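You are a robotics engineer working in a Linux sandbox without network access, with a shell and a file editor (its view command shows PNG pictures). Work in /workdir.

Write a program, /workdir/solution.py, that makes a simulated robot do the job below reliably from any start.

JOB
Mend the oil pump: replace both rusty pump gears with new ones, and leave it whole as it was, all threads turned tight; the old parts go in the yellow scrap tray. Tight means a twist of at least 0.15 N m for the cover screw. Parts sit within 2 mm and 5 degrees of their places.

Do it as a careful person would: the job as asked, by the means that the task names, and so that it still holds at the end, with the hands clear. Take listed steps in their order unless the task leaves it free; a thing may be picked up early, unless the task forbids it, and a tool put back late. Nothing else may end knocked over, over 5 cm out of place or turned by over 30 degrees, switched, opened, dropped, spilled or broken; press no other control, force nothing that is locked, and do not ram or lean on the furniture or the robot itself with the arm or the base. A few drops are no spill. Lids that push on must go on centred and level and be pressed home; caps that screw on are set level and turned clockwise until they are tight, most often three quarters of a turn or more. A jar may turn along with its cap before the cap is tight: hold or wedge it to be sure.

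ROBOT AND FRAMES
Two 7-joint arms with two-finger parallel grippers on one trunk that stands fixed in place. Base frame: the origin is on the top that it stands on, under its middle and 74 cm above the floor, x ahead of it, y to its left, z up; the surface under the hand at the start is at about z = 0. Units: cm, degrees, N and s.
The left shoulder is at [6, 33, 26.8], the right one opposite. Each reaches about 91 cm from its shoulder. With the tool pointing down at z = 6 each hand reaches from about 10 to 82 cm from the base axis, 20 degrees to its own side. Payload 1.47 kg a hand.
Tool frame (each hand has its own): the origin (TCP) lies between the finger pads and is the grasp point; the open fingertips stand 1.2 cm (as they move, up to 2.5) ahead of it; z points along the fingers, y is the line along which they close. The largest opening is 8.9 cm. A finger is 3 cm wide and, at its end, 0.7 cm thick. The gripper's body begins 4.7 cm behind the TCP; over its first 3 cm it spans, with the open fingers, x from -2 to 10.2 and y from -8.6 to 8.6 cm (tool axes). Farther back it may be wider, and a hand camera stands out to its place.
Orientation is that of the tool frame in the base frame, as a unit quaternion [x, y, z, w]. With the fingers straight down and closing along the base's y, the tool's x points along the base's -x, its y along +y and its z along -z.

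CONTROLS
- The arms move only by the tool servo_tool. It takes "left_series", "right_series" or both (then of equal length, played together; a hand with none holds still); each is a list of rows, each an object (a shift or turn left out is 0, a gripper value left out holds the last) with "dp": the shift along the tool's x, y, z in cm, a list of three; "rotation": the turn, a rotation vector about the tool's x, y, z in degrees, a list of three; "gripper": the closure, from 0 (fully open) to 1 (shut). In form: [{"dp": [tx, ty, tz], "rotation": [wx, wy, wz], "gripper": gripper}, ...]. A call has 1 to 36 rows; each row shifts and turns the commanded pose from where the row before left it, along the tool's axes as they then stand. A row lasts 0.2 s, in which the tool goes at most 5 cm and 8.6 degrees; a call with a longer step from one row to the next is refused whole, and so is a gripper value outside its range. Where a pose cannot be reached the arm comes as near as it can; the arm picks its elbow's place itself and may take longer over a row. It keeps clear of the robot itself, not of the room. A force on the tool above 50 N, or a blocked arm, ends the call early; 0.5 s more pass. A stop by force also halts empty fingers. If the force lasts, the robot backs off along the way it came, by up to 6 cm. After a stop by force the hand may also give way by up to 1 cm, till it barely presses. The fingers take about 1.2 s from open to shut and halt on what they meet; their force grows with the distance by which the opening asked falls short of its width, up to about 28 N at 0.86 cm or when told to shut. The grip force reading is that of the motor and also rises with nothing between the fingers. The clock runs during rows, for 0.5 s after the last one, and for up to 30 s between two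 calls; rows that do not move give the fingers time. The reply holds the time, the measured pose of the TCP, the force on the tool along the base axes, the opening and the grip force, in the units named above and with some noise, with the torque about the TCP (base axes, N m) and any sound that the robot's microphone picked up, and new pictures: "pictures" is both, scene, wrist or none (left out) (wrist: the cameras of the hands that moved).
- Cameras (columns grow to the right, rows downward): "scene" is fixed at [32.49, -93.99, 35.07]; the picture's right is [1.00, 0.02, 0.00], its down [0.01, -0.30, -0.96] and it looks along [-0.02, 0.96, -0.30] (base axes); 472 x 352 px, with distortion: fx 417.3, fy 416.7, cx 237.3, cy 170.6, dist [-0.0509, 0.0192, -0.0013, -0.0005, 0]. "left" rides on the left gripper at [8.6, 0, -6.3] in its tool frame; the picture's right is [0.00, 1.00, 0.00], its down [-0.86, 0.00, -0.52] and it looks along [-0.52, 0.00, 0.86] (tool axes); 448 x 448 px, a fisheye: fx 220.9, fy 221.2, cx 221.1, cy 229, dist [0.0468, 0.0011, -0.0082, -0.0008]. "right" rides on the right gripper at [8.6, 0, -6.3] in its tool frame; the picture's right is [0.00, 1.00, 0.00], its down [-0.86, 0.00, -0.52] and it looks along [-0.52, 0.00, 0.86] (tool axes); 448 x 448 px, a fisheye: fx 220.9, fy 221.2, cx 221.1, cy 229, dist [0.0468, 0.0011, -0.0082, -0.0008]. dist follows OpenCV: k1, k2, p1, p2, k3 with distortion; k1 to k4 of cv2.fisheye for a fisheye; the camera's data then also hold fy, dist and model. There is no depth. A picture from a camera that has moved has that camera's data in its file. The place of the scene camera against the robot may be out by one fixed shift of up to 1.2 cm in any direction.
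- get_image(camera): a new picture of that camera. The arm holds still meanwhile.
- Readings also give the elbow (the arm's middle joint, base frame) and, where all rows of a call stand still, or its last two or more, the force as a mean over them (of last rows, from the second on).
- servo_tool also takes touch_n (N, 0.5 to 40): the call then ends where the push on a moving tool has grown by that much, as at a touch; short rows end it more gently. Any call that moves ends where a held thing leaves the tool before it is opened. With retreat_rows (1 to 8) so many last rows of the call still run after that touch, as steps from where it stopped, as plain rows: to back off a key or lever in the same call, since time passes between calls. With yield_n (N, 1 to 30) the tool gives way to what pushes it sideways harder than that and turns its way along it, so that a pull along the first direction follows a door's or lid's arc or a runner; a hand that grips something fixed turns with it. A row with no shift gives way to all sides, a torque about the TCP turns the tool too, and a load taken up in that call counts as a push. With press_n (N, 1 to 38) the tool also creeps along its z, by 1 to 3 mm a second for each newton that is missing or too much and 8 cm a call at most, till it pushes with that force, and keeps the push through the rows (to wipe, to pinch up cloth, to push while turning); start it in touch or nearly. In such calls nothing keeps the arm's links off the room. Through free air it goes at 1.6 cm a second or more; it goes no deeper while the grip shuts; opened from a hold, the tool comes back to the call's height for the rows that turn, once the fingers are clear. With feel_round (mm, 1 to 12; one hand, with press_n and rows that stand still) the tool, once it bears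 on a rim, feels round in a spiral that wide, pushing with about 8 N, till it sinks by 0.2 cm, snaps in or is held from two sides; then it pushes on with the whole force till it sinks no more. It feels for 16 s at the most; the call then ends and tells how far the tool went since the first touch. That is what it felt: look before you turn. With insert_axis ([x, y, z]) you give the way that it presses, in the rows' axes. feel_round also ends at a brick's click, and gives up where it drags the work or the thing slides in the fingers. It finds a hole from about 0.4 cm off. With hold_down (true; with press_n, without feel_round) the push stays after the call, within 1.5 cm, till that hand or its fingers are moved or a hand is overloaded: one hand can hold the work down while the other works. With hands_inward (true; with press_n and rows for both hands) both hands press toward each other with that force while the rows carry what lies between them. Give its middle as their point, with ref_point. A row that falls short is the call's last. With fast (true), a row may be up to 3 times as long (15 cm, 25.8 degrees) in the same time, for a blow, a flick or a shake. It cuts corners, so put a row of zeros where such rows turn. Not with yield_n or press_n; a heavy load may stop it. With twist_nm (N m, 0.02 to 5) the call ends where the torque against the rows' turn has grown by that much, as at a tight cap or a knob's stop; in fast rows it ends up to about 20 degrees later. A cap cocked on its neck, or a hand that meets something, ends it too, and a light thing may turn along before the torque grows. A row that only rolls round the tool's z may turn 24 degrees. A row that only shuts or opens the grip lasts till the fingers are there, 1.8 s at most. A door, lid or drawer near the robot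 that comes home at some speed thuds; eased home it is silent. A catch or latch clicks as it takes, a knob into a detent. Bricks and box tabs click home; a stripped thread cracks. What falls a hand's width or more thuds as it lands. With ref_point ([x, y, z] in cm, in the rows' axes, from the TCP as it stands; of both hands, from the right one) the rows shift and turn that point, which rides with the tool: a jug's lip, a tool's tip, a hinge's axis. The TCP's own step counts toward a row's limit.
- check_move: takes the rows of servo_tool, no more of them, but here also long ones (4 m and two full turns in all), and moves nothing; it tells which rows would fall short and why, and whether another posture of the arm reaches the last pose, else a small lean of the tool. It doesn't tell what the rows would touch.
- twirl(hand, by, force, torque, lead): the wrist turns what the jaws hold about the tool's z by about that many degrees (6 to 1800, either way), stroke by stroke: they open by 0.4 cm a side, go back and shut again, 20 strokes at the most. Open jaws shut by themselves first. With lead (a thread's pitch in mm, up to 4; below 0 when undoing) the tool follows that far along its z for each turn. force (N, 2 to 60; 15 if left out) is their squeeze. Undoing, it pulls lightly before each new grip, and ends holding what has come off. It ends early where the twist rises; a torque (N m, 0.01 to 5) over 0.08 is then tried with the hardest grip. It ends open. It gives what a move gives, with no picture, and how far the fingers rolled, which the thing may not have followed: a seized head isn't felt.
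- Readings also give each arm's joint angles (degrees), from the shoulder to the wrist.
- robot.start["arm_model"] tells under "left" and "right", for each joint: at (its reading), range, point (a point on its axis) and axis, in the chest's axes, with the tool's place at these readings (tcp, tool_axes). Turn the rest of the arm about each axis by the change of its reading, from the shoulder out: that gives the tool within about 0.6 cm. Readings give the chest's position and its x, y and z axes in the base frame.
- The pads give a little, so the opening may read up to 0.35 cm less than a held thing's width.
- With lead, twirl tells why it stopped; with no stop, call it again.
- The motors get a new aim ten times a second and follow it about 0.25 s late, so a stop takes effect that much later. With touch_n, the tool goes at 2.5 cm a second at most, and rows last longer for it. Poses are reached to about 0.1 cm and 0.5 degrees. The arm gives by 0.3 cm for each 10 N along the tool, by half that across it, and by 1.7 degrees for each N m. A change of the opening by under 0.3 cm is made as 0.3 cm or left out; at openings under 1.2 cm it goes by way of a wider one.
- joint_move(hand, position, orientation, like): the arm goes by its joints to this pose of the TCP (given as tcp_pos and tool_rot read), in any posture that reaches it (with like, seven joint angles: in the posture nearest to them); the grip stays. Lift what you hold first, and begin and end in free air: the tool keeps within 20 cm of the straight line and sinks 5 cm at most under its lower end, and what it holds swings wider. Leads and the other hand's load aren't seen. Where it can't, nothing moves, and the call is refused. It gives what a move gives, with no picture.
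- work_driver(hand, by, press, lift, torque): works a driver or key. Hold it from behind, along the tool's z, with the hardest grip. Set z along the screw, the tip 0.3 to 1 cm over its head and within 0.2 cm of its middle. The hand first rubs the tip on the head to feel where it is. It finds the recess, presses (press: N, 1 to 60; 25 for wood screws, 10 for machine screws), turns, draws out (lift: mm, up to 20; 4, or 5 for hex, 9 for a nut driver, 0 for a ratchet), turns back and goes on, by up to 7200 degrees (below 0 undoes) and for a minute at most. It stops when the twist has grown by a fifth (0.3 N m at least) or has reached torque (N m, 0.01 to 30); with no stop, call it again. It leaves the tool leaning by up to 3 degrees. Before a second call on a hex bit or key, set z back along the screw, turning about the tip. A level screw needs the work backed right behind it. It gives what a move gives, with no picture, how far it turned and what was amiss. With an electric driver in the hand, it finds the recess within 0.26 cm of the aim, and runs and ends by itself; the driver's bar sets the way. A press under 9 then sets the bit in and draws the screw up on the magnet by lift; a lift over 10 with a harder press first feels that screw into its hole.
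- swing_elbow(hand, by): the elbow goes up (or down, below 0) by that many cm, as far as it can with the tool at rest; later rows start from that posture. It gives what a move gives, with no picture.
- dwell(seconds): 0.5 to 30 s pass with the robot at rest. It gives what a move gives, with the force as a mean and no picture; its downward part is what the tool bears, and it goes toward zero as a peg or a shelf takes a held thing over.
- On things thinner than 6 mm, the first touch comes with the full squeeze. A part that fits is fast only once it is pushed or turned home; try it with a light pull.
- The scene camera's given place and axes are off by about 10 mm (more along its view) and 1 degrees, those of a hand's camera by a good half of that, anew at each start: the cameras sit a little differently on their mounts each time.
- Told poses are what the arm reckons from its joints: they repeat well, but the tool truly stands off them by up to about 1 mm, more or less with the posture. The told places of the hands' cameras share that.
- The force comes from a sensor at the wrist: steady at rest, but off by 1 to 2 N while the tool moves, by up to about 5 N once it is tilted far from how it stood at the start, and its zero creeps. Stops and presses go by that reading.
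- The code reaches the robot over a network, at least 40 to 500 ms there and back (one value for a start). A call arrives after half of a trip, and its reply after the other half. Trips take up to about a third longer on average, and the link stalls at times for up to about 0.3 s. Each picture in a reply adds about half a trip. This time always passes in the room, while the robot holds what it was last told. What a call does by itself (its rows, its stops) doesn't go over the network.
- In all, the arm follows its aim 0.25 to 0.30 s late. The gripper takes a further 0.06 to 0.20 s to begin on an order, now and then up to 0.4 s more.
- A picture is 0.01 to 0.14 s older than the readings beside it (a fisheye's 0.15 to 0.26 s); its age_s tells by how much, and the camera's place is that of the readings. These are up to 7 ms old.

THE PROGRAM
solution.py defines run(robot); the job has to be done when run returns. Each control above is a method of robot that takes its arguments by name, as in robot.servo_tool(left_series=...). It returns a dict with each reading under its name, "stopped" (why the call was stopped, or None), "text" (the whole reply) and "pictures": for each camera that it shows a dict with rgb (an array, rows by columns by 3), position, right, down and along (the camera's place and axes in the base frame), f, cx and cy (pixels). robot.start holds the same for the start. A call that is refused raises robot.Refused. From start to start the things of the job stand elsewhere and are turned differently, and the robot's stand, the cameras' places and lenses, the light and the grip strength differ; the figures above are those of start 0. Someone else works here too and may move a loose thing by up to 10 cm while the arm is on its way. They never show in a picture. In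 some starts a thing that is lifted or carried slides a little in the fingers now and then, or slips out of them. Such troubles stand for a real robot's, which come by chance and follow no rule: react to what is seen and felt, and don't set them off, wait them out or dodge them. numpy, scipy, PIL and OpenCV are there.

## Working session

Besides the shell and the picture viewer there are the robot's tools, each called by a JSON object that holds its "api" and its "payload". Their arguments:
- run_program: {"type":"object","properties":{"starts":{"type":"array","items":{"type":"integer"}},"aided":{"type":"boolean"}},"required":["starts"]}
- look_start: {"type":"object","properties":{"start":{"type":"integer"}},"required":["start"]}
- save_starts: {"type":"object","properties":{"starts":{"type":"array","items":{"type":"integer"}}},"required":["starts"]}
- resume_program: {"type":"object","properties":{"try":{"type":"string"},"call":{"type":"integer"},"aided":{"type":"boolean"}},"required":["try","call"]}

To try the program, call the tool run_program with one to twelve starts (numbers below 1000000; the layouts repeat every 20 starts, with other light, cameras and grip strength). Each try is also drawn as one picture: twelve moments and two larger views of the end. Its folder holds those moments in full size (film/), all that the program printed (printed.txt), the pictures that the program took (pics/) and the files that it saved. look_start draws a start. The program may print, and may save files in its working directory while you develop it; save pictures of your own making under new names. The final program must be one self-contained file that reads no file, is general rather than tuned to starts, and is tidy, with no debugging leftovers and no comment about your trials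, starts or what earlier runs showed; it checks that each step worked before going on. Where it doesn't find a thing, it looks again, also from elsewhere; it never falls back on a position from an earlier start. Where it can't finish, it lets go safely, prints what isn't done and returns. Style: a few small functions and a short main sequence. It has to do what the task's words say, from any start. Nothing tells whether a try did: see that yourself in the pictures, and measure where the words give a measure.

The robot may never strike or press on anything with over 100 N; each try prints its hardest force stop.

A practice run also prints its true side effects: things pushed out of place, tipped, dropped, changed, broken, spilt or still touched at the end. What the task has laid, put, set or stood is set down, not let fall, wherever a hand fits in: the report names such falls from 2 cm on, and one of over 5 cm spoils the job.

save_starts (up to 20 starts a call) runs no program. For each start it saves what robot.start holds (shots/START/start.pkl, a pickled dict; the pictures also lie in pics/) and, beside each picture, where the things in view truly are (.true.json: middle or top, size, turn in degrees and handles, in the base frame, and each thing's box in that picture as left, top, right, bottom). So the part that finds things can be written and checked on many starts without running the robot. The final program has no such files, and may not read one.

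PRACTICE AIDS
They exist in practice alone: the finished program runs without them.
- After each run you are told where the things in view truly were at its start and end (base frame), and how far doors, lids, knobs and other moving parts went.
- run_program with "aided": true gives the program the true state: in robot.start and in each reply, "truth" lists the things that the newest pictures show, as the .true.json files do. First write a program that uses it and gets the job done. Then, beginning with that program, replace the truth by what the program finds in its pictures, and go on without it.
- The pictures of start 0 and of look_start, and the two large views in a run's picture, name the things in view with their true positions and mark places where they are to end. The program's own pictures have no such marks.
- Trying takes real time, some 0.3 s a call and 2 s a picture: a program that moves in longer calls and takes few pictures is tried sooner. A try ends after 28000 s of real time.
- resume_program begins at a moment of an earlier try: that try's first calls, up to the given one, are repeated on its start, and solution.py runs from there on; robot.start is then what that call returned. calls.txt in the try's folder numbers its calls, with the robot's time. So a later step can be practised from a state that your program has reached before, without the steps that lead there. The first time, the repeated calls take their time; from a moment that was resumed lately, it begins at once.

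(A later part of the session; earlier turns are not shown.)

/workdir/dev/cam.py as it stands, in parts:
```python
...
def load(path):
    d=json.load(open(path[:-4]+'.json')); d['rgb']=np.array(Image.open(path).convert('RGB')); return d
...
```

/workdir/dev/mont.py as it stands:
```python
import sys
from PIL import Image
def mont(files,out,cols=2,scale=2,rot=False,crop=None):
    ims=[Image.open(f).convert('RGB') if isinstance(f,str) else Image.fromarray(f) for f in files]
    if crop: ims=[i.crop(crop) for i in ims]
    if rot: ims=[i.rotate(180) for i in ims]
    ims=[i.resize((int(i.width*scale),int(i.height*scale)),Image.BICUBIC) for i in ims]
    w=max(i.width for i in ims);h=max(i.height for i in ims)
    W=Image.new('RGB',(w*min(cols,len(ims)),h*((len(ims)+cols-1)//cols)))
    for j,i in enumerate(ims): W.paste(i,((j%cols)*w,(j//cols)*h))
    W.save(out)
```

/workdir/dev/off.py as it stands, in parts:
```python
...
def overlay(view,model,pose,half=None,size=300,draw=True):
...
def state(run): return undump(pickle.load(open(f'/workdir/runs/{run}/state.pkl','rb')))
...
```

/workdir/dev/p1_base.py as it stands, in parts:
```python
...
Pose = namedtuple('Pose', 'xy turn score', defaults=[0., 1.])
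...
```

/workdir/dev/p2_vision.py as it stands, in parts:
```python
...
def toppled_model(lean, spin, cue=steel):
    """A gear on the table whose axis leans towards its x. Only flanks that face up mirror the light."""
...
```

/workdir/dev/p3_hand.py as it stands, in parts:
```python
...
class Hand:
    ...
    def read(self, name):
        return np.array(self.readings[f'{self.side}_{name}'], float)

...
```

```bash
cd /workdir; cat dev/p3_hand.py; cat dev/p4_bench.py
```

```text
# ---------------------------------------------------------------- moving
# A Goal's heading is the direction in which the camera stands out from the hand; its tilt lifts that side.

Goal = namedtuple('Goal', 'xy z heading tilt', defaults=[0.])
Load = namedtuple('Load', 'kind point turn')    # what is held; its place and turn against the tool


class Slipped(Trouble):
    """The thing in the hand has left it."""


def tool_axes(heading, tilt):
    return Rotation.from_euler('ZXY', np.stack(np.broadcast_arrays(heading, 180, tilt), -1), degrees=True)


def aim(xy, z, point, heading, tilt=0.):
    """The goal that brings a point of the tool's frame to this place."""
    tcp = raised(xy, z) - tool_axes(heading, tilt).apply(point)
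    return Goal(tcp[:2], tcp[2], heading, tilt)


def closure(opening):
    return float(np.clip(1 - opening / 8.87, 0, 1))


def hand_outline(goal, opening):
    """Points on the outside of the fingers, the gripper's body and its camera."""
    fingers = [(x, side * (opening / 2 + out), z) for x in (-1.5, 0, 1.5) for side in (-1, 1)
               for z, out in ((TIP, 0), (TIP, .7), (.5, 1.2), (-1.5, 2.4), (-3, 3.8), (-4.7, 4.2))]
    camera = [(x, y, -4.7) for x in (-2, 2, 5, 8, 10.2) for y in (-2.2, 2.2)]
    body = [p for z in (-7.7, -12, -17) for p in disc((0, 0), 5, z)[::2]]
    return tool_axes(goal.heading, goal.tilt).apply(fingers + camera + body) + raised(goal.xy, goal.z)


class Hand:
    def __init__(self, robot, side):
        model = robot.start['arm_model'][side]
        self.robot, self.side, self.readings = robot, side, dict(robot.start)
        self.base = np.array(model['point'][0][:2])
        self.wrist_sense = -np.sign(np.dot(model['axis'][6], model['tool_axes'][2]))
        self.fix = np.zeros(6)      # see View
        self.pump = None            # where this arm, with its own small errors, finds the pump
        self.load = None            # what it holds
        self.parked = False
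        self.track(afresh=True)

    def read(self, name):
        return np.array(self.readings[f'{self.side}_{name}'], float)

    def track(self, afresh=False):
        """Follow the commanded pose, from which rows start: single readings scatter round it."""
        position, axes = self.read('tcp_pos'), Rotation.from_quat(self.read('tool_rot'))
        if afresh:
            self.position, self.axes, self.count = position, axes, 1
        else:
            self.count = min(self.count + 1, 8)
            self.position = self.position + (position - self.position) / self.count
            self.axes = self.axes * (self.axes.inv() * axes) ** (1 / self.count)

    @property
    def here(self):
        x, y, z = self.axes.as_matrix().T
        return Goal(self.position[:2], self.position[2], bearing(y) + 90, np.degrees(np.arctan2(x[2], -z[2])))

    def swing(self, goal, near=0.):
        """The heading against the direction from the arm's base, which is about what the last joint reads."""
        return near + wrap(goal.heading - bearing(goal.xy - self.base) - near)

    @property
    def wrist(self):
        return self.swing(self.here, self.wrist_sense * self.read('joint angles')[6])

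    def slack(self, xy):
        """How far a place lies inside the arm's reach with the tool pointing down, and off the other arm."""
        distance = apart(xy, self.base)
        return np.min([distance - 17.5, 70 - distance, apart(xy, self.base * [1, -1]) - 23], 0)

    def path(self, goals, step=4.6, turn=8.):
        """Poses along straight lines that bend round the arm's own base and never wind the wrist up."""
        poses, start, swing = [], self.here, self.wrist
        for goal in goals:
            line = np.linspace([*start.xy, start.z, swing, start.tilt],
                               [*goal.xy, goal.z, self.swing(goal), goal.tilt], 1000)
            offset = line[:, :2] - self.base
            distance = apart(offset, 0)
            line[:, :2] = self.base + offset * np.maximum(1, min(26, *distance[[0, -1]]) / distance)[:, None]
            line[:, 3] += bearing(offset.T)
            change = np.diff(line, axis=0)
            effort = np.r_[0, np.maximum(apart(change[:, :3], 0) / step, apart(change[:, 3:], 0) / turn).cumsum()]
            marks = np.linspace(0, effort[-1], int(np.ceil(effort[-1] - .01)) + 1)[1:]
            knots = np.transpose([np.interp(marks, effort, column) for column in line.T])
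            poses += [(knot[:3], tool_axes(*knot[3:])) for knot in knots]
            start, swing = goal, self.swing(goal)
        return poses

    def rows(self, poses):
        starts = [(self.position, self.axes)] + poses
        return [{'dp': axes.inv().apply(goal - position).tolist(),
                 'rotation': (axes.inv() * goal_axes).as_rotvec(degrees=True).tolist()}
                for (position, axes), (goal, goal_axes) in zip(starts, poses)]

    def servo(self, rows, **options):
        """Play rows and tell whether they were stopped."""
        self.readings = self.robot.servo_tool(**{f'{self.side}_series': rows}, **options)
        self.parked, stopped = False, bool(self.readings['stopped'])
        if stopped and 'touch_n' in options:
            self.position = raised(self.position[:2], self.read('tcp_pos')[2])
        elif stopped or 'press_n' in options:
            self.track(afresh=True)
        else:
            for row in rows:
                self.position = self.position + self.axes.apply(row.get('dp', [0, 0, 0]))
                self.axes = self.axes * Rotation.from_rotvec(row.get('rotation', [0, 0, 0]), degrees=True)
        if apart(self.read('tcp_pos'), self.position) > .8:
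            self.track(afresh=True)
            raise Trouble('the arm fell short')
        if self.load and self.read('width') < .5:
            self.load = None
            raise Slipped('a part slipped out of the fingers')
        return stopped

    def route(self, goal, height):
        """Up, across at the given height or more, and down."""
        here = self.here
        top = max(here.z, goal.z, height)
        return [here._replace(z=top), goal._replace(z=top), goal]

    def can_reach(self, goal):
        rows = self.rows(self.path(self.route(goal, HOVER)))
        if len(rows) > 36:
            rows = self.rows(self.path(self.route(goal, HOVER), 12, 24))
        return not rows or 'fall short' not in self.robot.check_move(**{f'{self.side}_series': rows})['text']

    def move(self, *goals, opening=None):
        poses = self.path(goals) or [(self.position, self.axes)]
        for i in range(0, len(poses), 36):
            rows = self.rows(poses[i:i + 36])
            if opening is not None:
                rows[0]['gripper'] = closure(opening)
            if self.servo(rows):
                raise Trouble('the arm was stopped on its way')
        self.track()

    def travel(self, goal, height=HOVER, opening=None):
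        self.move(*self.route(goal, height), opening=opening)

    def rise(self, height=HOVER):
        if self.here.z < height:
            self.move(self.here._replace(z=height))

    def park(self):
        if not self.parked:
            side = np.sign(self.base[1]) * 80
            self.travel(Goal(self.base + 58 * unit(side), 40., side))
            self.parked = True

    def lower(self, z, slow=.5, beyond=.5):
        """Sink to a touch that is expected at about this height of the TCP; tell by how much it came higher."""
        top = self.here.z
        slow = min(z + slow, top)
        levels = np.r_[np.linspace(top, slow, int(np.ceil((top - slow) / 2)) + 1)[1:],
                       np.linspace(slow, z - beyond, int(np.ceil((slow - z + beyond) / .125)) + 1)[1:]]
        self.servo(self.rows([(raised(self.here.xy, level), self.axes) for level in levels]), touch_n=3)
        return self.here.z - z

    def pull(self):
        """Lift a little, and tell whether that went freely."""
        poses = [(self.position + [0, 0, up], self.axes) for up in (.1, .2, .4, .7, 1.2, 2, 2.8)]
        return not self.servo(self.rows(poses), touch_n=10)

    def grip(self, opening):
        if opening:
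            self.load = None
        self.servo([{'gripper': closure(opening)}])
        return self.read('width')

    def roll(self, degrees, step=23.5, pitch=0.):
        """Rows that turn the hand clockwise, seen from above, and follow a thread."""
        n = int(abs(degrees) / step) + 1
        return [{'rotation': [0, 0, degrees / n], 'dp': [0, 0, pitch * degrees / n / 360]}] * n

    def look(self):
        self.readings = self.robot.dwell(seconds=.5)
        return View(self.robot.get_image(camera=self.side)['pictures'][self.side], self.fix)


# ---------------------------------------------------------------- the bench

CIRCLE = np.arange(0., 360, 15)
HALF_CIRCLE = np.arange(-90., 91, 10)
TEETH = np.arange(-3., 40, 3)
CELL = .5
CELLS = np.stack(np.meshgrid(np.arange(0, 60, CELL), np.arange(-62, 62, CELL)), -1)


def filled(pose, half_x, half_y, top):
    """The top of a box as a cloud of points."""
    xs, ys = (np.linspace(-half, half, int(half * 3) + 2) for half in (half_x, half_y))
    return placed(raised(np.stack(np.meshgrid(xs, ys), -1).reshape(-1, 2), top), pose)


class Bench:
    """What is known of the bench, and which hand goes where."""

    def __init__(self, robot):
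        self.hands = [Hand(robot, 'right'), Hand(robot, 'left')]
        self.hand = self.hands[0]
        self.views, self.free = [], np.zeros(CELLS.shape[:2], bool)
        self.leaflet, self.spots = np.zeros((0, 3)), []
        self.pump = self.tray = self.board = self.key = self.cover = None

    def look(self):
        view = self.hand.look()
        is_bare, seen = view.sample(bare, raised(CELLS, 0), last_row=235)
        seen &= apart(CELLS, view.origin[:2]) < .9 * view.origin[2]
        self.free[seen] = is_bare[seen] > .5
        return view

    def survey(self, x=26.):
        """Look the whole bench over, each hand its own side."""
        self.views = []
        for self.hand, other in (self.hands[::-1], self.hands):
            other.park()
            side = np.sign(self.hand.base[1])
            for y in (40, 22, 4):
                self.hand.travel(Goal(np.array([x, side * y]), 24., -90 * side), opening=9)
                self.views.append(self.look())

    def nearest_views(self, xy, count=1):
        return sorted(self.views, key=lambda view: apart(view.origin[:2], xy))[:count]

    def spot(self, model, least):
        """Find a large thing in the survey's views."""
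        finds = [locate([view], model, view.origin[:2], 24, .5, HALF_CIRCLE) for view in self.views]
        rough = max(finds, key=lambda pose: pose.score)
        pose = locate(self.nearest_views(rough.xy), model, rough.xy, 4, .2, rough.turn + np.arange(-12, 13, 3))
        return pose if pose.score > least else None

    def take_stock(self):
        """Find the known things in the survey, then the leaflet and whatever small things stand about."""
        self.pump = self.pump or self.spot(PLATE, .5)
        self.tray, self.board, self.key = (self.spot(model, .5) for model in (TRAY, BOARD, KEY))
        odd, self.leaflet = np.full(CELLS.shape[:2], 2.), np.zeros((0, 3))
        for view in self.views:
            plain, seen = view.sample(lambda *tone: bare(*tone) + red(*tone), raised(CELLS, 2.2))
            seen &= apart(CELLS, view.origin[:2]) < view.origin[2]
            odd[seen] = np.minimum(odd, ndimage.gaussian_filter(np.clip(1 - plain, 0, 1), .7))[seen]
        odd[cKDTree(self.obstacles()[:, :2]).query(CELLS)[0] < .8] = 0
        large = ndimage.distance_transform_edt(ndimage.distance_transform_edt(odd > .4, CELL) < 3.5, CELL) < 5
        ahead = large & (odd > .4) & (odd < 2) & (CELLS[..., 0] > 35)
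        self.leaflet = raised(CELLS, ahead.cumsum(1) * CELL * LEAFLET_SLOPE + 2)[::2, ::2][ahead[::2, ::2]]
        odd = ndimage.gaussian_filter(np.where(large | (odd > 1), 0, odd), 1.4 / CELL)
        spots = CELLS[(odd == ndimage.maximum_filter(odd, 13)) & (odd > .12)]
        fits = [locate(self.nearest_views(xy), gear_model(GEAR_TOP), xy, 2.5, .15, TEETH, .6) for xy in spots]
        self.spots = list(spots[np.argsort([-fit.score for fit in fits])])

    def obstacles(self):
        boxes = [(self.pump, 6.5, 8.4, BOLT_TOP), (self.pump, 4.6, 5., 7.3), (self.tray, 6.5, 8.5, 3.),
                 (self.board, 6.5, 7., 3.2), (self.key, .9, 3.8, KEY_TOP), (self.cover, 4.6, 5., 2.5)]
        return np.concatenate([filled(*box) for box in boxes if box[0]] + [self.leaflet])

    def clearance(self, goal, opening):
        points, tops = hand_outline(goal, opening)[:, None], self.obstacles()
        tops = tops[apart(tops[:, :2], goal.xy) < 25]
        gaps = np.maximum(apart(points[..., :2], tops[:, :2]), points[..., 2] - tops[:, 2])
        return gaps.min(initial=9)

    def use(self, *places):
        """Bring in the hand that reaches all these places best."""
        def ease(hand):
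            return min(3, *(hand.slack(xy) for xy in places)) + .1 * (hand is self.hand)

        self.hand = max(self.hands, key=ease)
        for hand in self.hands:
            if hand is not self.hand:
                hand.park()
        if self.hand.pump is None:
            self.measure_pump()
        return self.hand

    def choose(self, goals, opening=2.2):
        """The handiest of these goals that the hand reaches."""
        hand = self.hand

        def cost(goal):
            swing = hand.swing(goal)
            return (abs(swing - hand.wrist) / 300 + max(0, abs(swing) - 130) / 30
                    - min(2.5, self.clearance(goal, opening)) - min(4, hand.slack(goal.xy)) / 2)

        for goal in sorted((goal for goal in goals if abs(hand.swing(goal)) < 168), key=cost):
            if hand.can_reach(goal):
                return goal
        raise Trouble('a place is out of reach')

    def carry(self, goal):
        """Bring the load over the goal, no higher than it takes to clear the pump or the key."""
        hand = self.hand
        way = [position[:2] for position, _ in hand.path([goal])] + [goal.xy]
        past_key = self.key and apart(way, self.key.xy).min() < (12 if hand.load.kind is COVER else 8)
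        floor = KEY_TOP if past_key else HOUSING_TOP + STUB + (hand.load.kind is HEX_KEY)
        height = floor + 1.3 + hand.load.kind.below + hand.load.point[2]
        hand.travel(goal._replace(z=height), height)

    def look_at(self, xy, z=HOVER, headings=CIRCLE, lead=7.):
        """A view with the camera about over this place."""
        self.hand.travel(self.choose([Goal(xy - lead * unit(h), z, h) for h in headings]))
        return self.look()

    def measure_pump(self):
        """Calibrate the hand's camera on the pump's bolts, seen from several sides and heights."""
        hand, views = self.hand, []
        outward = bearing(self.pump.xy - hand.base)
        for swing, z, lead in ((-130, 22, 9), (-110, HOVER, 5), (-40, HOVER, 11), (0, HOVER, 4),
                               (50, 22, 6), (110, HOVER, 11), (130, HOVER, 5)):
            headings = outward + swing + np.array([-15, 0, 15])
            options = [Goal(self.pump.xy - k * lead * unit(h), z, h) for h in headings for k in (1, .6, .2)]
            with suppress(Trouble):
                hand.travel(self.choose([goal for goal in options if hand.slack(goal.xy) > 0][:3]), opening=9)
                views.append(self.look())
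        pump = calibrate(views, self.pump)
        if pump.score < 12:
            raise Trouble("the pump's bolts were not seen well")
        hand.pump = self.pump = pump

    def free_spot(self, near, room=8.5):
        """A bare place on the table that the hand reaches."""
        space = ndimage.distance_transform_edt(np.pad(ndimage.binary_closing(self.free), 1), CELL)[1:-1, 1:-1]
        merit = np.minimum(space, room) + np.minimum(self.hand.slack(CELLS), 6) - apart(CELLS, near) / 15
        return CELLS[np.unravel_index(merit.argmax(), merit.shape)]
```

```bash
cd /workdir; cat dev/p5_job.py; cat dev/tail.py; cat dev/lg; ls dev runs
```

```text
# ---------------------------------------------------------------- handling

PHASES = (18., 0.)      # the turns at which the left and the right gear mesh
NUDGES = [*.13 * unit(np.arange(0, 360, 60)), *.27 * unit(np.arange(15, 360, 36))]


def take(bench, kind, part, goal, spare=1.1, rest=True):
    """Grip a part and lift it. With the fingertips resting on its top face it hangs level."""
    hand, width = bench.hand, kind.width
    hand.travel(goal._replace(z=max(HOVER, goal.z + 3)), opening=width + spare)
    if abs(hand.lower(goal.z, beyond=.5 * rest)) < .4 and abs(hand.grip(0) - width) < .3:
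        point = hand.axes.inv().apply(raised(part.xy, part.z) - hand.read('tcp_pos')) * [1, 0, 1]
        hand.load = Load(kind, point, part.turn - hand.here.heading)
        if hand.pull():
            return
        hand.lower(goal.z)
    hand.grip(width + spare)
    raise Trouble('a part could not be picked up')


def release(hand):
    hand.grip(hand.read('width') + 1.1)
    hand.rise()


def set_down(bench, xy, z, tilt=0.):
    """Stand the held part at this place, in whatever turn is handy, and tell how it stands."""
    hand = bench.hand
    load = hand.load
    goal = bench.choose([aim(xy, z, load.point, heading, tilt) for heading in CIRCLE])
    bench.carry(goal)
    if hand.lower(goal.z, beyond=1.) > 1.:
        raise Trouble('something is in the way')
    release(hand)
    return Pose(xy, goal.heading + load.turn)


def seat(bench, xy, z, turns, depth):
    """Lower the held part into its place, trying a little to each side where it catches."""
    hand = bench.hand
    goal = bench.choose([aim(xy, z, hand.load.point, turn - hand.load.turn) for turn in turns])
    bench.carry(goal)
    for nudge in NUDGES:
        if hand.lower(goal.z, slow=depth) < .35:
            return release(hand)
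        hand.move(hand.here._replace(z=hand.here.z + .3), goal._replace(xy=goal.xy + nudge, z=hand.here.z + .3))
    raise Trouble('a part would not go into its place')


def clear_spot(bench):
    """A bare place near the pump, checked with a fresh look."""
    for _ in range(4):
        xy = bench.free_spot(bench.pump.xy)
        bench.look_at(xy, 20)
        if apart(xy, bench.free_spot(bench.pump.xy)) < 2.5:
            break
    return bench.free_spot(bench.pump.xy)


def two_views(bench, xy, z=HOVER, lead=5.):
    """Views of a place from two sides."""
    first = bench.look_at(xy, z, lead=lead)
    return [first, bench.look_at(xy, z, bench.hand.here.heading + np.arange(105, 256, 15), lead)]


def refind(bench, model, pose, z):
    """A large thing's pose now; it may have been moved."""
    for reach in (12, 3):
        view = bench.look_at(pose.xy, z)
        rough = locate([view], model, pose.xy, reach, .3, pose.turn + HALF_CIRCLE)
        shift, pose = apart(rough.xy, pose.xy), rough
        if shift < 2.5:
            break
    if pose.score < .35:
        raise Trouble('a thing was not found where it had been')
    return pose


# ---------------------------------------------------------------- screws and cover

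def over_screw(bench, screw, swing):
    """Bring the open fingers down round a screw's head."""
    hand = bench.hand
    xy = placed(screw, hand.pump)
    z = HOUSING_TOP + COVER_THICK + TIP + .2
    hand.travel(Goal(xy, HOVER, bearing(xy - hand.base) + swing), opening=2.2)
    if hand.lower(z, slow=1.4, beyond=0) > .3:
        raise Trouble('the fingers did not get round a screw')


def stroke(hand, degrees, **limit):
    """Turn the head between the fingers, let go and turn back. Tell whether the twist reached the limit."""
    start = hand.wrist
    if abs(hand.grip(0) - 1.3) > .3:
        hand.grip(2.2)
        raise Trouble('there is no screw between the fingers')
    tight = hand.servo(hand.roll(degrees, pitch=PITCH), **limit)
    hand.servo([{'gripper': closure(2.2)}] + hand.roll(hand.wrist - start, pitch=PITCH))
    return tight


def undo_screws(bench):
    hand = bench.use(bench.pump.xy)
    for screw in SCREWS:
        over_screw(bench, screw, -140)
        for _ in range(6):
            stroke(hand, -280)


def lift_cover(bench):
    """Undo the screws and put the cover aside with them still in their holes."""
    hand = bench.use(bench.pump.xy)
    spot = clear_spot(bench)
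    undo_screws(bench)
    take_cover(bench, hand.pump, HOUSING_TOP)
    bench.cover = set_down(bench, spot, COVER_THICK)


def take_cover(bench, pose, foot):
    part = Part(pose.xy, foot + COVER_THICK, pose.turn)
    goals = [aim(part.xy, part.z, (0, 0, TIP), pose.turn + side) for side in (-90, 90)]
    take(bench, COVER, part, bench.choose(goals, 3.2))


def fit_cover(bench):
    hand = bench.use(bench.pump.xy, bench.cover.xy)
    rough = refind(bench, cover_model(0), bench.cover, 20)
    bench.cover = locate(two_views(bench, rough.xy), cover_model(0), rough.xy, .8, .05, rough.turn + np.arange(-8, 9, 2), .6)
    take_cover(bench, bench.cover, 0)
    seat(bench, hand.pump.xy, HOUSING_TOP + COVER_THICK, [hand.pump.turn], 2.)
    bench.cover = None


def run_in(bench, screw):
    """Screw in with the fingers, and tell whether that made it tight."""
    hand = bench.hand
    over_screw(bench, screw, 140)
    tight = any(stroke(hand, 280, twist_nm=.22) for _ in range(7))
    hand.rise()
    return tight


def take_key(bench):
    rough = refind(bench, KEY, bench.key, 26)
    key = locate(two_views(bench, rough.xy, 20, 7), KEY, rough.xy, 1, .05, rough.turn + np.arange(-8, 9, 2), 1.)
    goals = [aim(key.xy, KEY_TOP, (0, 0, .4), key.turn + side) for side in (-90, 90)]
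    take(bench, HEX_KEY, Part(key.xy, KEY_TOP, key.turn), bench.choose(goals, 3.6), spare=1.8, rest=False)
    bench.key = None
    return key


def drive(bench, screw):
    hand = bench.hand
    xy = placed(screw, hand.pump)
    z = HOUSING_TOP + COVER_THICK + HEAD_HIGH + HEX_KEY.below + .7
    goal = aim(xy, z, hand.load.point, bearing(xy - hand.base) + 60)
    bench.carry(goal)
    hand.look()
    hand.move(goal)
    for _ in range(2):
        hand.readings = hand.robot.work_driver(hand=hand.side, by=2200, press=10, lift=5, torque=.35)
        hand.track(afresh=True)
        if hand.readings['stopped']:
            break
    hand.pull()


def tighten_screws(bench):
    hand = bench.use(bench.pump.xy, bench.key.xy)
    print('finger tight', [run_in(bench, screw) for screw in SCREWS])
    bench.look_at(hand.pump.xy)
    home = take_key(bench)
    for screw in SCREWS:
        drive(bench, screw)
    seat(bench, home.xy, KEY_TOP, [home.turn], 3.)
    bench.key = home


# ---------------------------------------------------------------- gears

def scrap_gear(bench, index):
    hand = bench.use(bench.pump.xy, bench.tray.xy)
    bench.tray = refind(bench, TRAY, bench.tray, 24)
    gear = Part(placed(SHAFTS[index], hand.pump), HOUSING_TOP, 0)
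    bench.look_at(gear.xy)
    take(bench, GEAR, gear, bench.choose([stub_grip(gear, heading) for heading in CIRCLE]))
    set_down(bench, placed(2 * np.array(SHAFTS[index]), bench.tray), TRAY_FLOOR + GEAR_TOP)


def stub_grip(gear, heading, tilt=0.):
    """Where the hand grips the upper stub, with the fingers' lowest edge just at the gear's face."""
    slant = np.radians(tilt + gear.lean * np.cos(np.radians(heading - gear.turn)))
    sin, cos = abs(np.sin(slant)), np.cos(slant)
    along, gap = 1.5 - 2.1 * sin, .2 * bool(gear.lean or tilt)
    point = np.sign(slant) * (along * cos - 1.5 - gap * sin), 0, TIP + along * sin + gap * cos
    return aim(gear.xy, gear.z, point, heading, tilt)


def gear_at(middle, lean, turn):
    up = GEAR_THICK / 2 * unit(90 - lean)
    return Part(middle + up[0] * unit(turn), GEAR_MIDDLE[lean] + up[1], turn, lean)


def inspect(bench, xy):
    """The gear that stands or lies on the table near this place, if there is one."""
    views = two_views(bench, xy)
    rough = locate(views, gear_model(GEAR_TOP), xy, 3, .15, TEETH, .6)
    pose = locate(views, gear_model(GEAR_TOP), rough.xy, .4, .05, TEETH, .5)
    if pose.score > .65:
        return gear_at(pose.xy, 0, pose.turn)
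    fits = [(locate(views, toppled_model(lean, spin), xy, 3, .15, np.arange(0, turns, 8.), .7), lean)
            for lean, turns in ((46, 368), (90, 188)) for spin in (0, 12, 24)]
    pose, lean = max(fits, key=lambda fit: fit[0].score)
    return gear_at(pose.xy, lean, pose.turn) if pose.score > .3 else None


def find_gear(bench):
    for _ in range(2):
        while bench.spots:
            xy = bench.spots.pop(0)
            with suppress(Trouble):
                bench.use(xy, bench.pump.xy)
                if bench.hand.slack(xy) < 0:
                    bench.use(xy)
                gear = inspect(bench, xy)
                if gear:
                    return gear
        bench.survey()
        bench.take_stock()
    raise Trouble('no new gear was found')


def shift_gear(bench, gear):
    """Take a toppled or awkwardly placed gear to a clear spot, raising it by half a right angle at most."""
    hand, lean = bench.hand, 46 * (gear.lean > 46)
    spot = clear_spot(bench)
    if gear.lean == 90:
        ends = [gear, gear._replace(xy=gear.xy - GEAR_THICK * unit(gear.turn), turn=gear.turn + 180)]
        options = [(end, stub_grip(end, end.turn, tilt), tilt + 44) for end in ends for tilt in (0, -10)]
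    elif gear.lean:
        options = [(gear, stub_grip(gear, gear.turn + 180, tilt), tilt - 46) for tilt in (46, 30)]
        options += [(gear, stub_grip(gear, gear.turn, tilt), tilt + 46) for tilt in (0, -10)]
    else:
        outward = bearing(gear.xy - hand.base)
        options = [(gear, stub_grip(gear, outward + swing, -12), -12) for swing in (0, -30, 30)]
    goal = bench.choose([goal for _, goal, _ in options], 3.2)
    gear, _, tilt = next(option for option in options if option[1] is goal)
    take(bench, GEAR, gear, goal, spare=2., rest=False)
    bench.spots.insert(0, set_down(bench, spot, gear_at(spot, lean, 0).z, tilt).xy)


def fit_gear(bench, index):
    for _ in range(4):
        gear = find_gear(bench)
        hand = bench.hand
        if not gear.lean and min(hand.slack(gear.xy), hand.slack(bench.pump.xy)) > 0:
            break
        shift_gear(bench, gear)
    else:
        raise Trouble('a new gear would not stand up')
    take(bench, GEAR, gear, bench.choose([stub_grip(gear, heading) for heading in CIRCLE]))
    turns = hand.pump.turn + PHASES[index] + np.arange(0, 360, TOOTH)
    seat(bench, placed(SHAFTS[index], hand.pump), HOUSING_TOP, turns, 2.6)
    bench.look_at(hand.pump.xy)


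# ---------------------------------------------------------------- the job

def find_parts(bench):
    bench.survey()
    bench.take_stock()
    if not (bench.pump and bench.tray):
        raise Trouble('the pump or the tray was not seen')


def persist(bench, step, *arguments):
    for tries_left in (2, 1, 0):
        try:
            return step(bench, *arguments)
        except Trouble as trouble:
            print(f'{step.__name__}: {trouble}')
            if not tries_left or bench.hand.load or isinstance(trouble, Slipped):
                xy = bench.hand.here.xy
                bench.hand.rise(22 if bench.key is None else HOVER)
                for z, h in ((26, 0), (17, 90), (17, 210), (17, 330)):
                    with suppress(Trouble):
                        bench.look_at(bench.pump.xy * .5 + xy * .5, z, h + np.array([-15, 0, 15]), 3)
                raise


def run(robot):
    bench = Bench(robot)
    steps = [(find_parts,), (lift_cover,), (scrap_gear, 0), (scrap_gear, 1), (fit_gear, 0), (fit_gear, 1),
             (fit_cover,), (tighten_screws,)]
    with suppress(Trouble):
        for step in steps:
            persist(bench, *step)
        bench.look_at(bench.pump.xy)
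        bench.hand.park()

# ======== dev harness ========
import pickle, time, traceback, functools, os
np.set_printoptions(precision=2, suppress=True, linewidth=200)
STATE = {}; LOG = open('log.txt', 'w'); NOW = {'t': 0, 'n': 0, 'depth': 0}
ALLT = pickle.load(open('/workdir/dev/allT.pkl', 'rb'))
def layout(robot): return int(os.getcwd().rsplit('start', 1)[1]) % 20
def fmt(a):
    if isinstance(a, tuple) and hasattr(a, '_fields'):
        if isinstance(a, Kind): return a.name
        if isinstance(a, Model): return f'M({a.level:.1f},{a.cue.__name__})'
        return type(a).__name__[0] + '(' + ','.join(fmt(x) for x in a) + ')'
    if isinstance(a, (float, np.floating)): return f'{a:.2f}'
    if isinstance(a, np.ndarray): return str(a) if a.size < 8 else f'arr{a.shape}'
    if isinstance(a, (list, tuple)): return '[' + ','.join(fmt(x) for x in a) + ']' if len(a) < 5 else f'list{len(a)}'
    if isinstance(a, Hand): return a.side[0]
    if isinstance(a, (Bench, View)): return ''
    if callable(a): return getattr(a, '__name__', 'fn')
    return str(a)
def note(*a): LOG.write(f"{NOW['t']:6.1f} #{NOW['n']:<4d}" + ' ' * NOW['depth'] + ' '.join(fmt(x) for x in a) + '\n'); LOG.flush()
def logged(f, enter=False):
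    @functools.wraps(f)
    def g(*a, **k):
        if enter: note('>', f.__name__, *a); NOW['depth'] += 1
        try: r = f(*a, **k)
        except Exception as e:
            if enter: NOW['depth'] -= 1
            note('!', f.__name__, repr(e)); raise
        if enter: NOW['depth'] -= 1; note('<', f.__name__, r)
        else: note('=', f.__name__, *a, *[f'{x}={fmt(y)}' for x, y in k.items()], '->', r)
        return r
    return g
class Spy:
    def __init__(s, robot): s.r = robot; s.start = robot.start; s.Refused = robot.Refused
    def __getattr__(s, name):
        f = getattr(s.r, name)
        def g(*a, **k):
            r = f(*a, **k); NOW['n'] += 1; NOW['t'] = r.get('time', NOW['t'])
            side = 'left' if 'left_series' in k or 'left' in (k.get('hand'), k.get('camera')) else 'right'
            opts = {x: y for x, y in k.items() if not x.endswith('series')}
            if name == 'check_move':
                if 'short' in r['text']: note('  check', side, r['text'][:170])
            elif name == 'get_image':
                T = [t for t in r.get('truth', []) if 'centre' in t and t['name'] not in ('leaflet',) and any(w in t['name'] for w in ('pump', 'cover screw', 'key', 'scrap', 'gear board'))]
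                T = [f"{t['name'].replace('pump ', '')}{t['centre']}y{t['yaw']:.0f}" + (f"T{t['tilt']}" if t['tilt'] else '') for t in T]
                new = [t for t in T if t not in NOW.setdefault('seen', set())]; NOW['seen'] |= set(T)
                note('  pic', side, *new)
            elif name != 'dwell':
                q = Rotation.from_quat(r[side + '_tool_rot']).as_matrix()
                ex = [l for l in r['text'].split('\n') if not l.startswith(('left_', 'right_', 'chest', 'time', 'left joints', 'right joints'))]
                note('  ' + name[:5], side[0], len(k.get(side + '_series', [])), opts or '', r[side + '_tcp_pos'], f'h{bearing(q[:, 1]) + 90:.1f}', 'w', r[side + '_width'], 'F', r[side + '_contact_force'], 'Tz', r[side + '_wrist_torque'][2], 'J7', r[side + '_joint angles'][6], ' / '.join(ex)[:260])
            return r
        return g
for _n in [n for n in globals().get('QUIET', ('locate', 'calibrate')) if n in globals()]: globals()[_n] = logged(globals()[_n])
_sb = spot_bolts
def spot_bolts(*a):
    global locate
    keep = locate; locate = getattr(keep, '__wrapped__', keep)
    try: return _sb(*a)
    finally: locate = keep
for _n in [n for n in ('take','set_down','seat','clear_spot','refind','over_screw','lift_cover','fit_cover','run_in','scrap_gear','inspect','find_gear','shift_gear','fit_gear','find_parts','take_key','drive') if n in globals()]: globals()[_n] = logged(globals()[_n], True)
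for _c, _ns in ((Hand, ('lower',)), (Bench, ('choose', 'free_spot', 'use'))):
    for _n in _ns: setattr(_c, _n, logged(getattr(_c, _n)))
_run = run
_binit = Bench.__init__
def _bi(s, robot): _binit(s, robot); STATE['bench'] = s
Bench.__init__ = _bi
_hl = Hand.look
def _look(s):
    v = _hl(s); STATE.setdefault('views', []).append((NOW['n'], s.side, v)); return v
Hand.look = _look
_ts = Bench.take_stock
def _stock(s):
    global locate
    keep = locate; locate = getattr(keep, '__wrapped__', keep)
    try: _ts(s)
    finally: locate = keep
    note('STOCK', s.pump, s.tray, s.board, s.key, *s.spots)
Bench.take_stock = _stock
def dump(x):
    if isinstance(x, View): return ('View', x.picture, x.fix.copy())
    if isinstance(x, Bench): return {k: dump(v) for k, v in vars(x).items()}
    if isinstance(x, Hand): return {k: dump(v) for k, v in vars(x).items() if k in ('side', 'fix', 'pump', 'load', 'parked')}
    if isinstance(x, dict): return {k: dump(v) for k, v in x.items()}
    if isinstance(x, (list, tuple)): return [dump(v) for v in x]
    return x
def run(robot):
    try: _run(Spy(robot))
    except Exception:
        note(traceback.format_exc()); print(traceback.format_exc()[-400:])
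    finally: print('t', NOW['t'], 'calls', NOW['n']); pickle.dump(dump(STATE), open('state.pkl', 'wb'))
#!/bin/sh
# usage: lg RUN PATTERN BEFORE AFTER [MAXCOUNT] : compact log excerpt
sed -e 's/ stopped in row \([0-9]*\) ([a-z]* hand): \(.\{18\}\).*/ STOP\1 \2/' -e "s/{'touch_n': \([0-9]*\)}/t\1/" -e 's/ J7 [-0-9.]*//' -e 's/servo //' -e 's/  */ /g' /workdir/runs/$1/log.txt | grep -v "= choose\|= free_spot\|= use\|^ *[0-9.]* #[0-9]* pic [a-z]*$\|None$" | grep -m ${5:-1} -B $3 -A $4 -- "$2" | cut -c1-${W:-200}
dev:
allT.pkl
build.sh
c1.py
cam.py
e1.py
e10.py
e11.py
e2.py
e3.py
e4.py
e5.py
e6.py
e7.py
e8.py
e9.py
lg
lib0.py
mont.py
motion0.py
off.py
p1_base.py
p2_vision.py
p3_hand.py
p4_bench.py
p5_job.py
plan_plot.py
r1.py
r2.py
s1.py
seats.py
t1.py
t2.py
t3.py
t4.py
tail.py

runs:
002_start0
003_start0
004_start0
005_start0
006_start0
007_start0
008_start0
009_start0
010_start0
011_start0
012_start0
013_start0
014_start0
015_start11
015_start2
015_start6
015_start9
016_start0
016_start1
016_start2
016_start3
016_start4
016_start5
016_start6
016_start7
017_start7
018_start2
018_start9
019_start11
019_start2
019_start4
019_start9
020_start0
020_start1
020_start10
020_start16
020_start17
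020_start18
020_start3
020_start5
020_start6
020_start7
020_start8
020_start9
```

```bash
cd /workdir; ls runs/020_start9 runs/020_start9/film | head -50; dev/lg 020_start9 "> shift_gear" 12 40 | head -90
```

```text
runs/020_start9:
calls.txt
film
film.png
log.txt
pics
printed.txt
solution.py
state.pkl

runs/020_start9/film:
00_0s.png
01_31s.png
02_60s.png
03_78s.png
04_105s.png
05_138s.png
06_177s.png
07_223s.png
08_276s.png
09_330s.png
10_406s.png
11_488s.png
 370.7 #196 l 10 [33.03,22.34,14.45] h-59.9 w 2.31 F [-0.30,-0.10,0.20] Tz 0.03 
 376.0 #200 l 14 [32.01,14.44,14.51] h45.0 w 2.31 F [-0.10,-0.10,0.50] Tz 0.02 
 377.1 #202 = locate [,] M(3.7,steel) [35.5 18. ] 3 0.15 arr(15,) 0.60 -> P([38.5 21. ],30.55,0.25)
 377.1 #202 = locate [,] M(3.7,steel) [38.5 21. ] 0.40 0.05 arr(15,) 0.50 -> P([38.46 21.4 ],9.37,0.17)
 377.1 #202 = locate [,] M(2.2,steel) [35.5 18. ] 3 0.15 arr(46,) 0.70 -> P([35.65 17.42],94.75,0.25)
 377.1 #202 = locate [,] M(2.2,steel) [35.5 18. ] 3 0.15 arr(46,) 0.70 -> P([35.5 17.34],296.37,0.26)
 377.1 #202 = locate [,] M(2.2,steel) [35.5 18. ] 3 0.15 arr(46,) 0.70 -> P([35.62 17.37],287.75,0.28)
 377.1 #202 = locate [,] M(2.1,steel) [35.5 18. ] 3 0.15 arr(24,) 0.70 -> P([35.61 17.33],36.03,0.52)
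 377.1 #202 = locate [,] M(2.1,steel) [35.5 18. ] 3 0.15 arr(24,) 0.70 -> P([35.59 17.32],36.92,0.56)
 377.1 #202 = locate [,] M(2.1,steel) [35.5 18. ] 3 0.15 arr(24,) 0.70 -> P([35.58 17.38],36.22,0.56)
 377.1 #202 < inspect P([36.46 18.03],2.08,36.22,90)
 377.1 #202 < find_gear P([36.46 18.03],2.08,36.22,90)
 377.1 #202 > shift_gear P([36.46 18.03],2.08,36.22,90)
 377.1 #202 > clear_spot 
 385.7 #204 l 10 [3.73,11.37,19.98] h-14.9 w 2.31 F [0.00,-0.10,0.60] Tz 0.01 
 388.3 #208 l 1 [5.78,7.79,19.93] h-14.9 w 2.31 F [-0.40,-0.20,0.50] Tz 0.02 
 389.4 #210 < clear_spot [12.5 5.5]
 389.4 #211 > take gear P([36.46 18.03],2.08,36.22,90) G([37.84 19.03],3.93,36.22,0)
 392.8 #212 l 10 [37.90,19.06,14.41] h36.0 w 3.23 F [-0.20,0.00,0.60] Tz 0.02 
 397.1 #213 l 10 t3 [37.83,18.99,6.36] h35.9 w 3.23 F [-0.30,-0.40,1.70] Tz 0.02 STOP6 the force on the t
 397.1 #213 = lower l 3.93 beyond=0.00 -> 2.43
 398.0 #214 l 1 [37.82,18.99,6.36] h35.9 w 3.23 F [-0.10,-0.30,1.50] Tz 0.02 
 398.0 #214 ! take Trouble('a part could not be picked up')
 398.0 #214 ! shift_gear Trouble('a part could not be picked up')
 398.0 #214 ! fit_gear Trouble('a part could not be picked up')
 398.0 #214 > fit_gear 1
 398.0 #214 > find_gear 
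 402.8 #215 l 20 [26.01,40.02,23.97] h-90.0 w 8.87 F [0.10,-0.10,0.50] Tz 0.02 
 406.1 #218 l 4 [25.95,21.96,23.92] h269.6 w 8.87 F [-0.10,-0.10,0.50] Tz 0.01 
 409.0 #221 l 4 [25.96,3.95,23.99] h-89.9 w 8.87 F [0.00,-0.30,0.60] Tz 0.01 
 417.1 #224 l 29 [16.03,90.09,39.96] h80.1 w 8.87 F [0.00,0.00,0.30] Tz 0.02 
 423.0 #225 r 26 [26.07,-39.99,23.79] h90.2 w 8.87 F [-0.50,0.30,-0.30] Tz -0.01 
 425.9 #228 r 4 [26.07,-21.97,23.85] h89.9 w 8.87 F [0.00,0.10,-0.30] Tz -0.01 
 428.8 #231 r 4 [26.07,-3.98,23.93] h90.2 w 8.87 F [-0.50,0.10,-0.20] Tz 0.00 
 429.9 #233 STOCK P([27.29 8.01],0.29,25) P([ 21.87 -21.28],-30.22,0.89) P([35.2 27.64],-10.35,0.91) P([39.27 27.1 ],-10.71,0.93) [36. 17.5]
 429.9 #233 > inspect [36. 17.5]
 435.2 #235 r 8 [36.06,12.48,14.44] h90.2 w 8.87 F [-0.90,0.10,-0.20] Tz -0.01 
 440.5 #239 r 14 [31.21,18.85,14.47] h-14.8 w 8.87 F [-0.40,0.30,0.00] Tz -0.01 
 441.7 #241 = locate [,] M(3.7,steel) [36. 17.5] 3 0.15 arr(15,) 0.60 -> P([35.8 16.9],21.72,0.20)
 441.7 #241 = locate [,] M(3.7,steel) [35.8 16.9] 0.40 0.05 arr(15,) 0.50 -> P([35.79 16.93],20.17,0.16)
 441.7 #241 = locate [,] M(2.2,steel) [36. 17.5] 3 0.15 arr(46,) 0.70 -> P([35.5 17.27],337.91,0.27)
 441.7 #241 = locate [,] M(2.2,steel) [36. 17.5] 3 0.15 arr(46,) 0.70 -> P([35.4 17.34],144.73,0.28)
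 441.7 #241 = locate [,] M(2.2,steel) [36. 17.5] 3 0.15 arr(46,) 0.70 -> P([35.45 17.23],286.25,0.28)
 441.7 #241 = locate [,] M(2.1,steel) [36. 17.5] 3 0.15 arr(24,) 0.70 -> P([35.42 17.33],35.91,0.57)
 441.7 #241 = locate [,] M(2.1,steel) [36. 17.5] 3 0.15 arr(24,) 0.70 -> P([35.4 17.27],35.80,0.58)
 441.7 #241 = locate [,] M(2.1,steel) [36. 17.5] 3 0.15 arr(24,) 0.70 -> P([35.43 17.32],35.71,0.60)
 441.7 #241 < inspect P([36.32 17.96],2.08,35.71,90)
 441.7 #241 < find_gear P([36.32 17.96],2.08,35.71,90)
 441.7 #241 > shift_gear P([36.32 17.96],2.08,35.71,90)
 441.7 #241 > clear_spot 
 449.6 #243 r 8 [29.89,-4.98,19.88] h-29.7 w 8.87 F [-0.30,0.20,-0.20] Tz -0.01 
 450.7 #245 < clear_spot [34.5 -9. ]
 450.7 #246 > take gear P([36.32 17.96],2.08,35.71,90) G([38.03 19.19],3.66,35.71,-10)
```

View /workdir/start0/pics/000_scene.png

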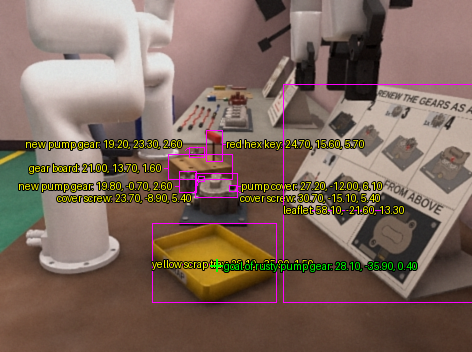

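```bash
cd /workdir; dev/lg 020_start9 "450.7 #246" 0 40 | head -60; cat dev/off.py; python3 -c "
import pickle
T=pickle.load(open('dev/allT.pkl','rb'))
for k in (9,11,16,18):
    print(k,[(t['name'],t['centre'],t.get('yaw'),t.get('tilt')) for t in T[k] if 'gear' in t['name'] or 'pump'==t['name']])
"; ls runs/020_start9/pics | tail -30
```

```text
 450.7 #246 > take gear P([36.32 17.96],2.08,35.71,90) G([38.03 19.19],3.66,35.71,-10)
 455.5 #247 r 11 [38.09,19.26,14.57] h35.5 w 3.16 F [-0.50,0.20,-0.30] Tz 0.01 
 459.7 #248 r 10 t3 [38.07,19.23,6.82] h35.5 w 3.16 F [-0.50,0.30,0.40] Tz 0.02 STOP5 the force on the t
 459.7 #248 = lower r 3.66 beyond=0.00 -> 3.16
 461.4 #249 r 1 [38.12,19.24,6.83] h35.5 w 3.16 F [-0.50,-0.20,1.70] Tz 0.01 
 461.4 #249 ! take Trouble('a part could not be picked up')
 461.4 #249 ! shift_gear Trouble('a part could not be picked up')
 461.4 #249 ! fit_gear Trouble('a part could not be picked up')
 461.4 #249 > fit_gear 1
 461.4 #249 > find_gear 
 463.5 #250 r 34 [38.08,19.15,31.08] h35.5 w 3.16 F [-0.50,0.30,-0.10] Tz 0.00 right hand out of reach, approached as far as the arm can: row 6 (row 6: the arm is stretched; short by 0.5 cm and 0.0 de
 463.5 #250 ! find_gear Trouble('the arm fell short')
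 463.5 #250 ! fit_gear Trouble('the arm fell short')
 467.7 #252 l 16 [18.69,49.77,26.02] h-15.2 w 8.87 F [0.00,0.10,0.20] Tz 0.02 
 468.9 #254 pic left red hex key[39.2, 26.8, 5.7]y-101
 473.4 #256 l 17 [22.36,46.10,17.08] h105.0 w 8.87 F [-0.20,0.10,0.30] Tz 0.03 
 478.1 #260 l 12 [24.50,49.81,17.01] h194.9 w 8.87 F [-0.30,0.00,0.00] Tz 0.02 
 486.4 #264 l 29 [19.03,50.54,17.00] h-30.4 w 8.87 F [-0.20,0.20,0.00] Tz 0.02 
import pickle,sys,time,glob,json
exec(''.join(open(f'/workdir/dev/{f}.py').read() for f in('p1_base','p2_vision','p3_hand','p4_bench')))
sys.path.insert(0,'/workdir/dev')
from mont import mont
from cam import load as loadpic
np.set_printoptions(precision=2,suppress=True,linewidth=150)
ALLT=pickle.load(open('/workdir/dev/allT.pkl','rb'))
def overlay(view,model,pose,half=None,size=300,draw=True):
    half=half or model.radius*1.3; step=2*half/size
    uv=view.project(raised(grid(pose.xy,half,step),model.level)).astype(np.float32)
    im=cv2.remap(view.picture['rgb'],uv[...,0],uv[...,1],cv2.INTER_CUBIC); n=im.shape[0]//2
    if draw=='paint': im=np.repeat(np.uint8(np.clip(paint(view,model,pose,n,step)*150+80,0,255))[...,None],3,2)
    elif draw=='cue': im=np.repeat(np.uint8(np.clip(view.sample(model.cue,raised(grid(pose.xy,half,step),model.level))[0]*150+80,0,255))[...,None],3,2)
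    elif draw:
      for c,s in (model.faces(view,pose) if callable(model.faces) else model.faces):
        cells=(view.cast(placed(c,pose),model.level)-pose.xy)/step+n
        cv2.polylines(im,[np.int32(cells*16)],True,(0,255,0),1,cv2.LINE_AA,4)
    return np.ascontiguousarray(im.transpose(1,0,2)[::-1,::-1])
def undump(x):
    if isinstance(x,list) and len(x)==3 and isinstance(x[0],str) and x[0]=='View' or isinstance(x,tuple) and len(x)==3 and isinstance(x[0],str) and x[0]=='View': return View(x[1],x[2])
    if isinstance(x,dict): return {k:undump(v) for k,v in x.items()}
    if isinstance(x,list): return [undump(v) for v in x]
    return x
def state(run): return undump(pickle.load(open(f'/workdir/runs/{run}/state.pkl','rb')))
def P(p): return f'({p.xy[0]:.2f},{p.xy[1]:.2f}) {p.turn:.1f} s{p.score:.2f}'
9 [('new pump gear', [35.6, 17.4, 2.1], -53.0, 90), ('new pump gear', [26.5, 42.8, 2.6], 31.0, 0), ('gear board', [35.1, 27.5, 1.6], -101.0, 0)]
11 [('new pump gear', [26.2, 4.9, 2.2], -29.0, 46), ('new pump gear', [33.5, -12.3, 2.6], 78.0, 0), ('gear board', [21.3, 13.3, 1.6], -78.0, 0)]
16 [('new pump gear', [18.6, 0.8, 2.6], 12.0, 0), ('new pump gear', [35.3, -7.3, 2.2], 154.0, 46), ('gear board', [39.7, 0.8, 1.6], -117.0, 0)]
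18 [('new pump gear', [25.2, 21.6, 2.2], 148.0, 46), ('new pump gear', [23.3, -2.7, 2.6], -110.0, 0), ('gear board', [25.5, 12.2, 1.6], -102.0, 0)]
243_left.json
243_left.png
247_left.json
247_left.png
254_left.json
254_left.png
258_left.json
258_left.png
261_left.json
261_left.png
265_right.json
265_right.png
268_right.json
268_right.png
272_right.json
272_right.png
276_right.json
276_right.png
280_right.json
280_right.png
284_right.json
284_right.png
294_left.json
294_left.png
298_left.json
298_left.png
302_left.json
302_left.png
307_left.json
307_left.png
```

```bash
cd /workdir; cat dev/mont.py; cat > /tmp/a.py <<'E'
exec(open('/workdir/dev/off.py').read())
S=state('020_start9')
vs=[(n,s,v) for n,s,v in S['views'] if 195<=n<=243]
print([(n,s) for n,s,v in vs])
sel=[v for n,s,v in vs if n in (198,202,237,241)]
pose=Pose(np.array([35.5,17.35]),36.)
ims=[overlay(v,toppled_model(90,24),pose,half=8,size=400,draw=False) for v in sel]
ims+=[cv2.resize(v.picture['rgb'],(401,401)) for v in sel]
mont(ims,'/tmp/a.png',4)
E
python3 /tmp/a.py; tail -5 runs/020_start9/printed.txt; cat runs/020_start9/calls.txt | sed -n 213,216p
```

```text
import sys
from PIL import Image
def mont(files,out,cols=2,scale=2,rot=False,crop=None):
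    ims=[Image.open(f).convert('RGB') if isinstance(f,str) else Image.fromarray(f) for f in files]
    if crop: ims=[i.crop(crop) for i in ims]
    if rot: ims=[i.rotate(180) for i in ims]
    ims=[i.resize((int(i.width*scale),int(i.height*scale)),Image.BICUBIC) for i in ims]
    w=max(i.width for i in ims);h=max(i.height for i in ims)
    W=Image.new('RGB',(w*min(cols,len(ims)),h*((len(ims)+cols-1)//cols)))
    for j,i in enumerate(ims): W.paste(i,((j%cols)*w,(j//cols)*h))
    W.save(out)
[(198, 'left'), (202, 'left'), (206, 'left'), (210, 'left'), (217, 'left'), (220, 'left'), (223, 'left'), (227, 'right'), (230, 'right'), (233, 'right'), (237, 'right'), (241, 'right')]
fit_gear: a part could not be picked up
fit_gear: a part could not be picked up
fit_gear: the arm fell short
t 487.5 calls 266
213 397.1 s servo_tool
214 398.0 s servo_tool
215 402.8 s servo_tool
216 404.2 s dwell
```

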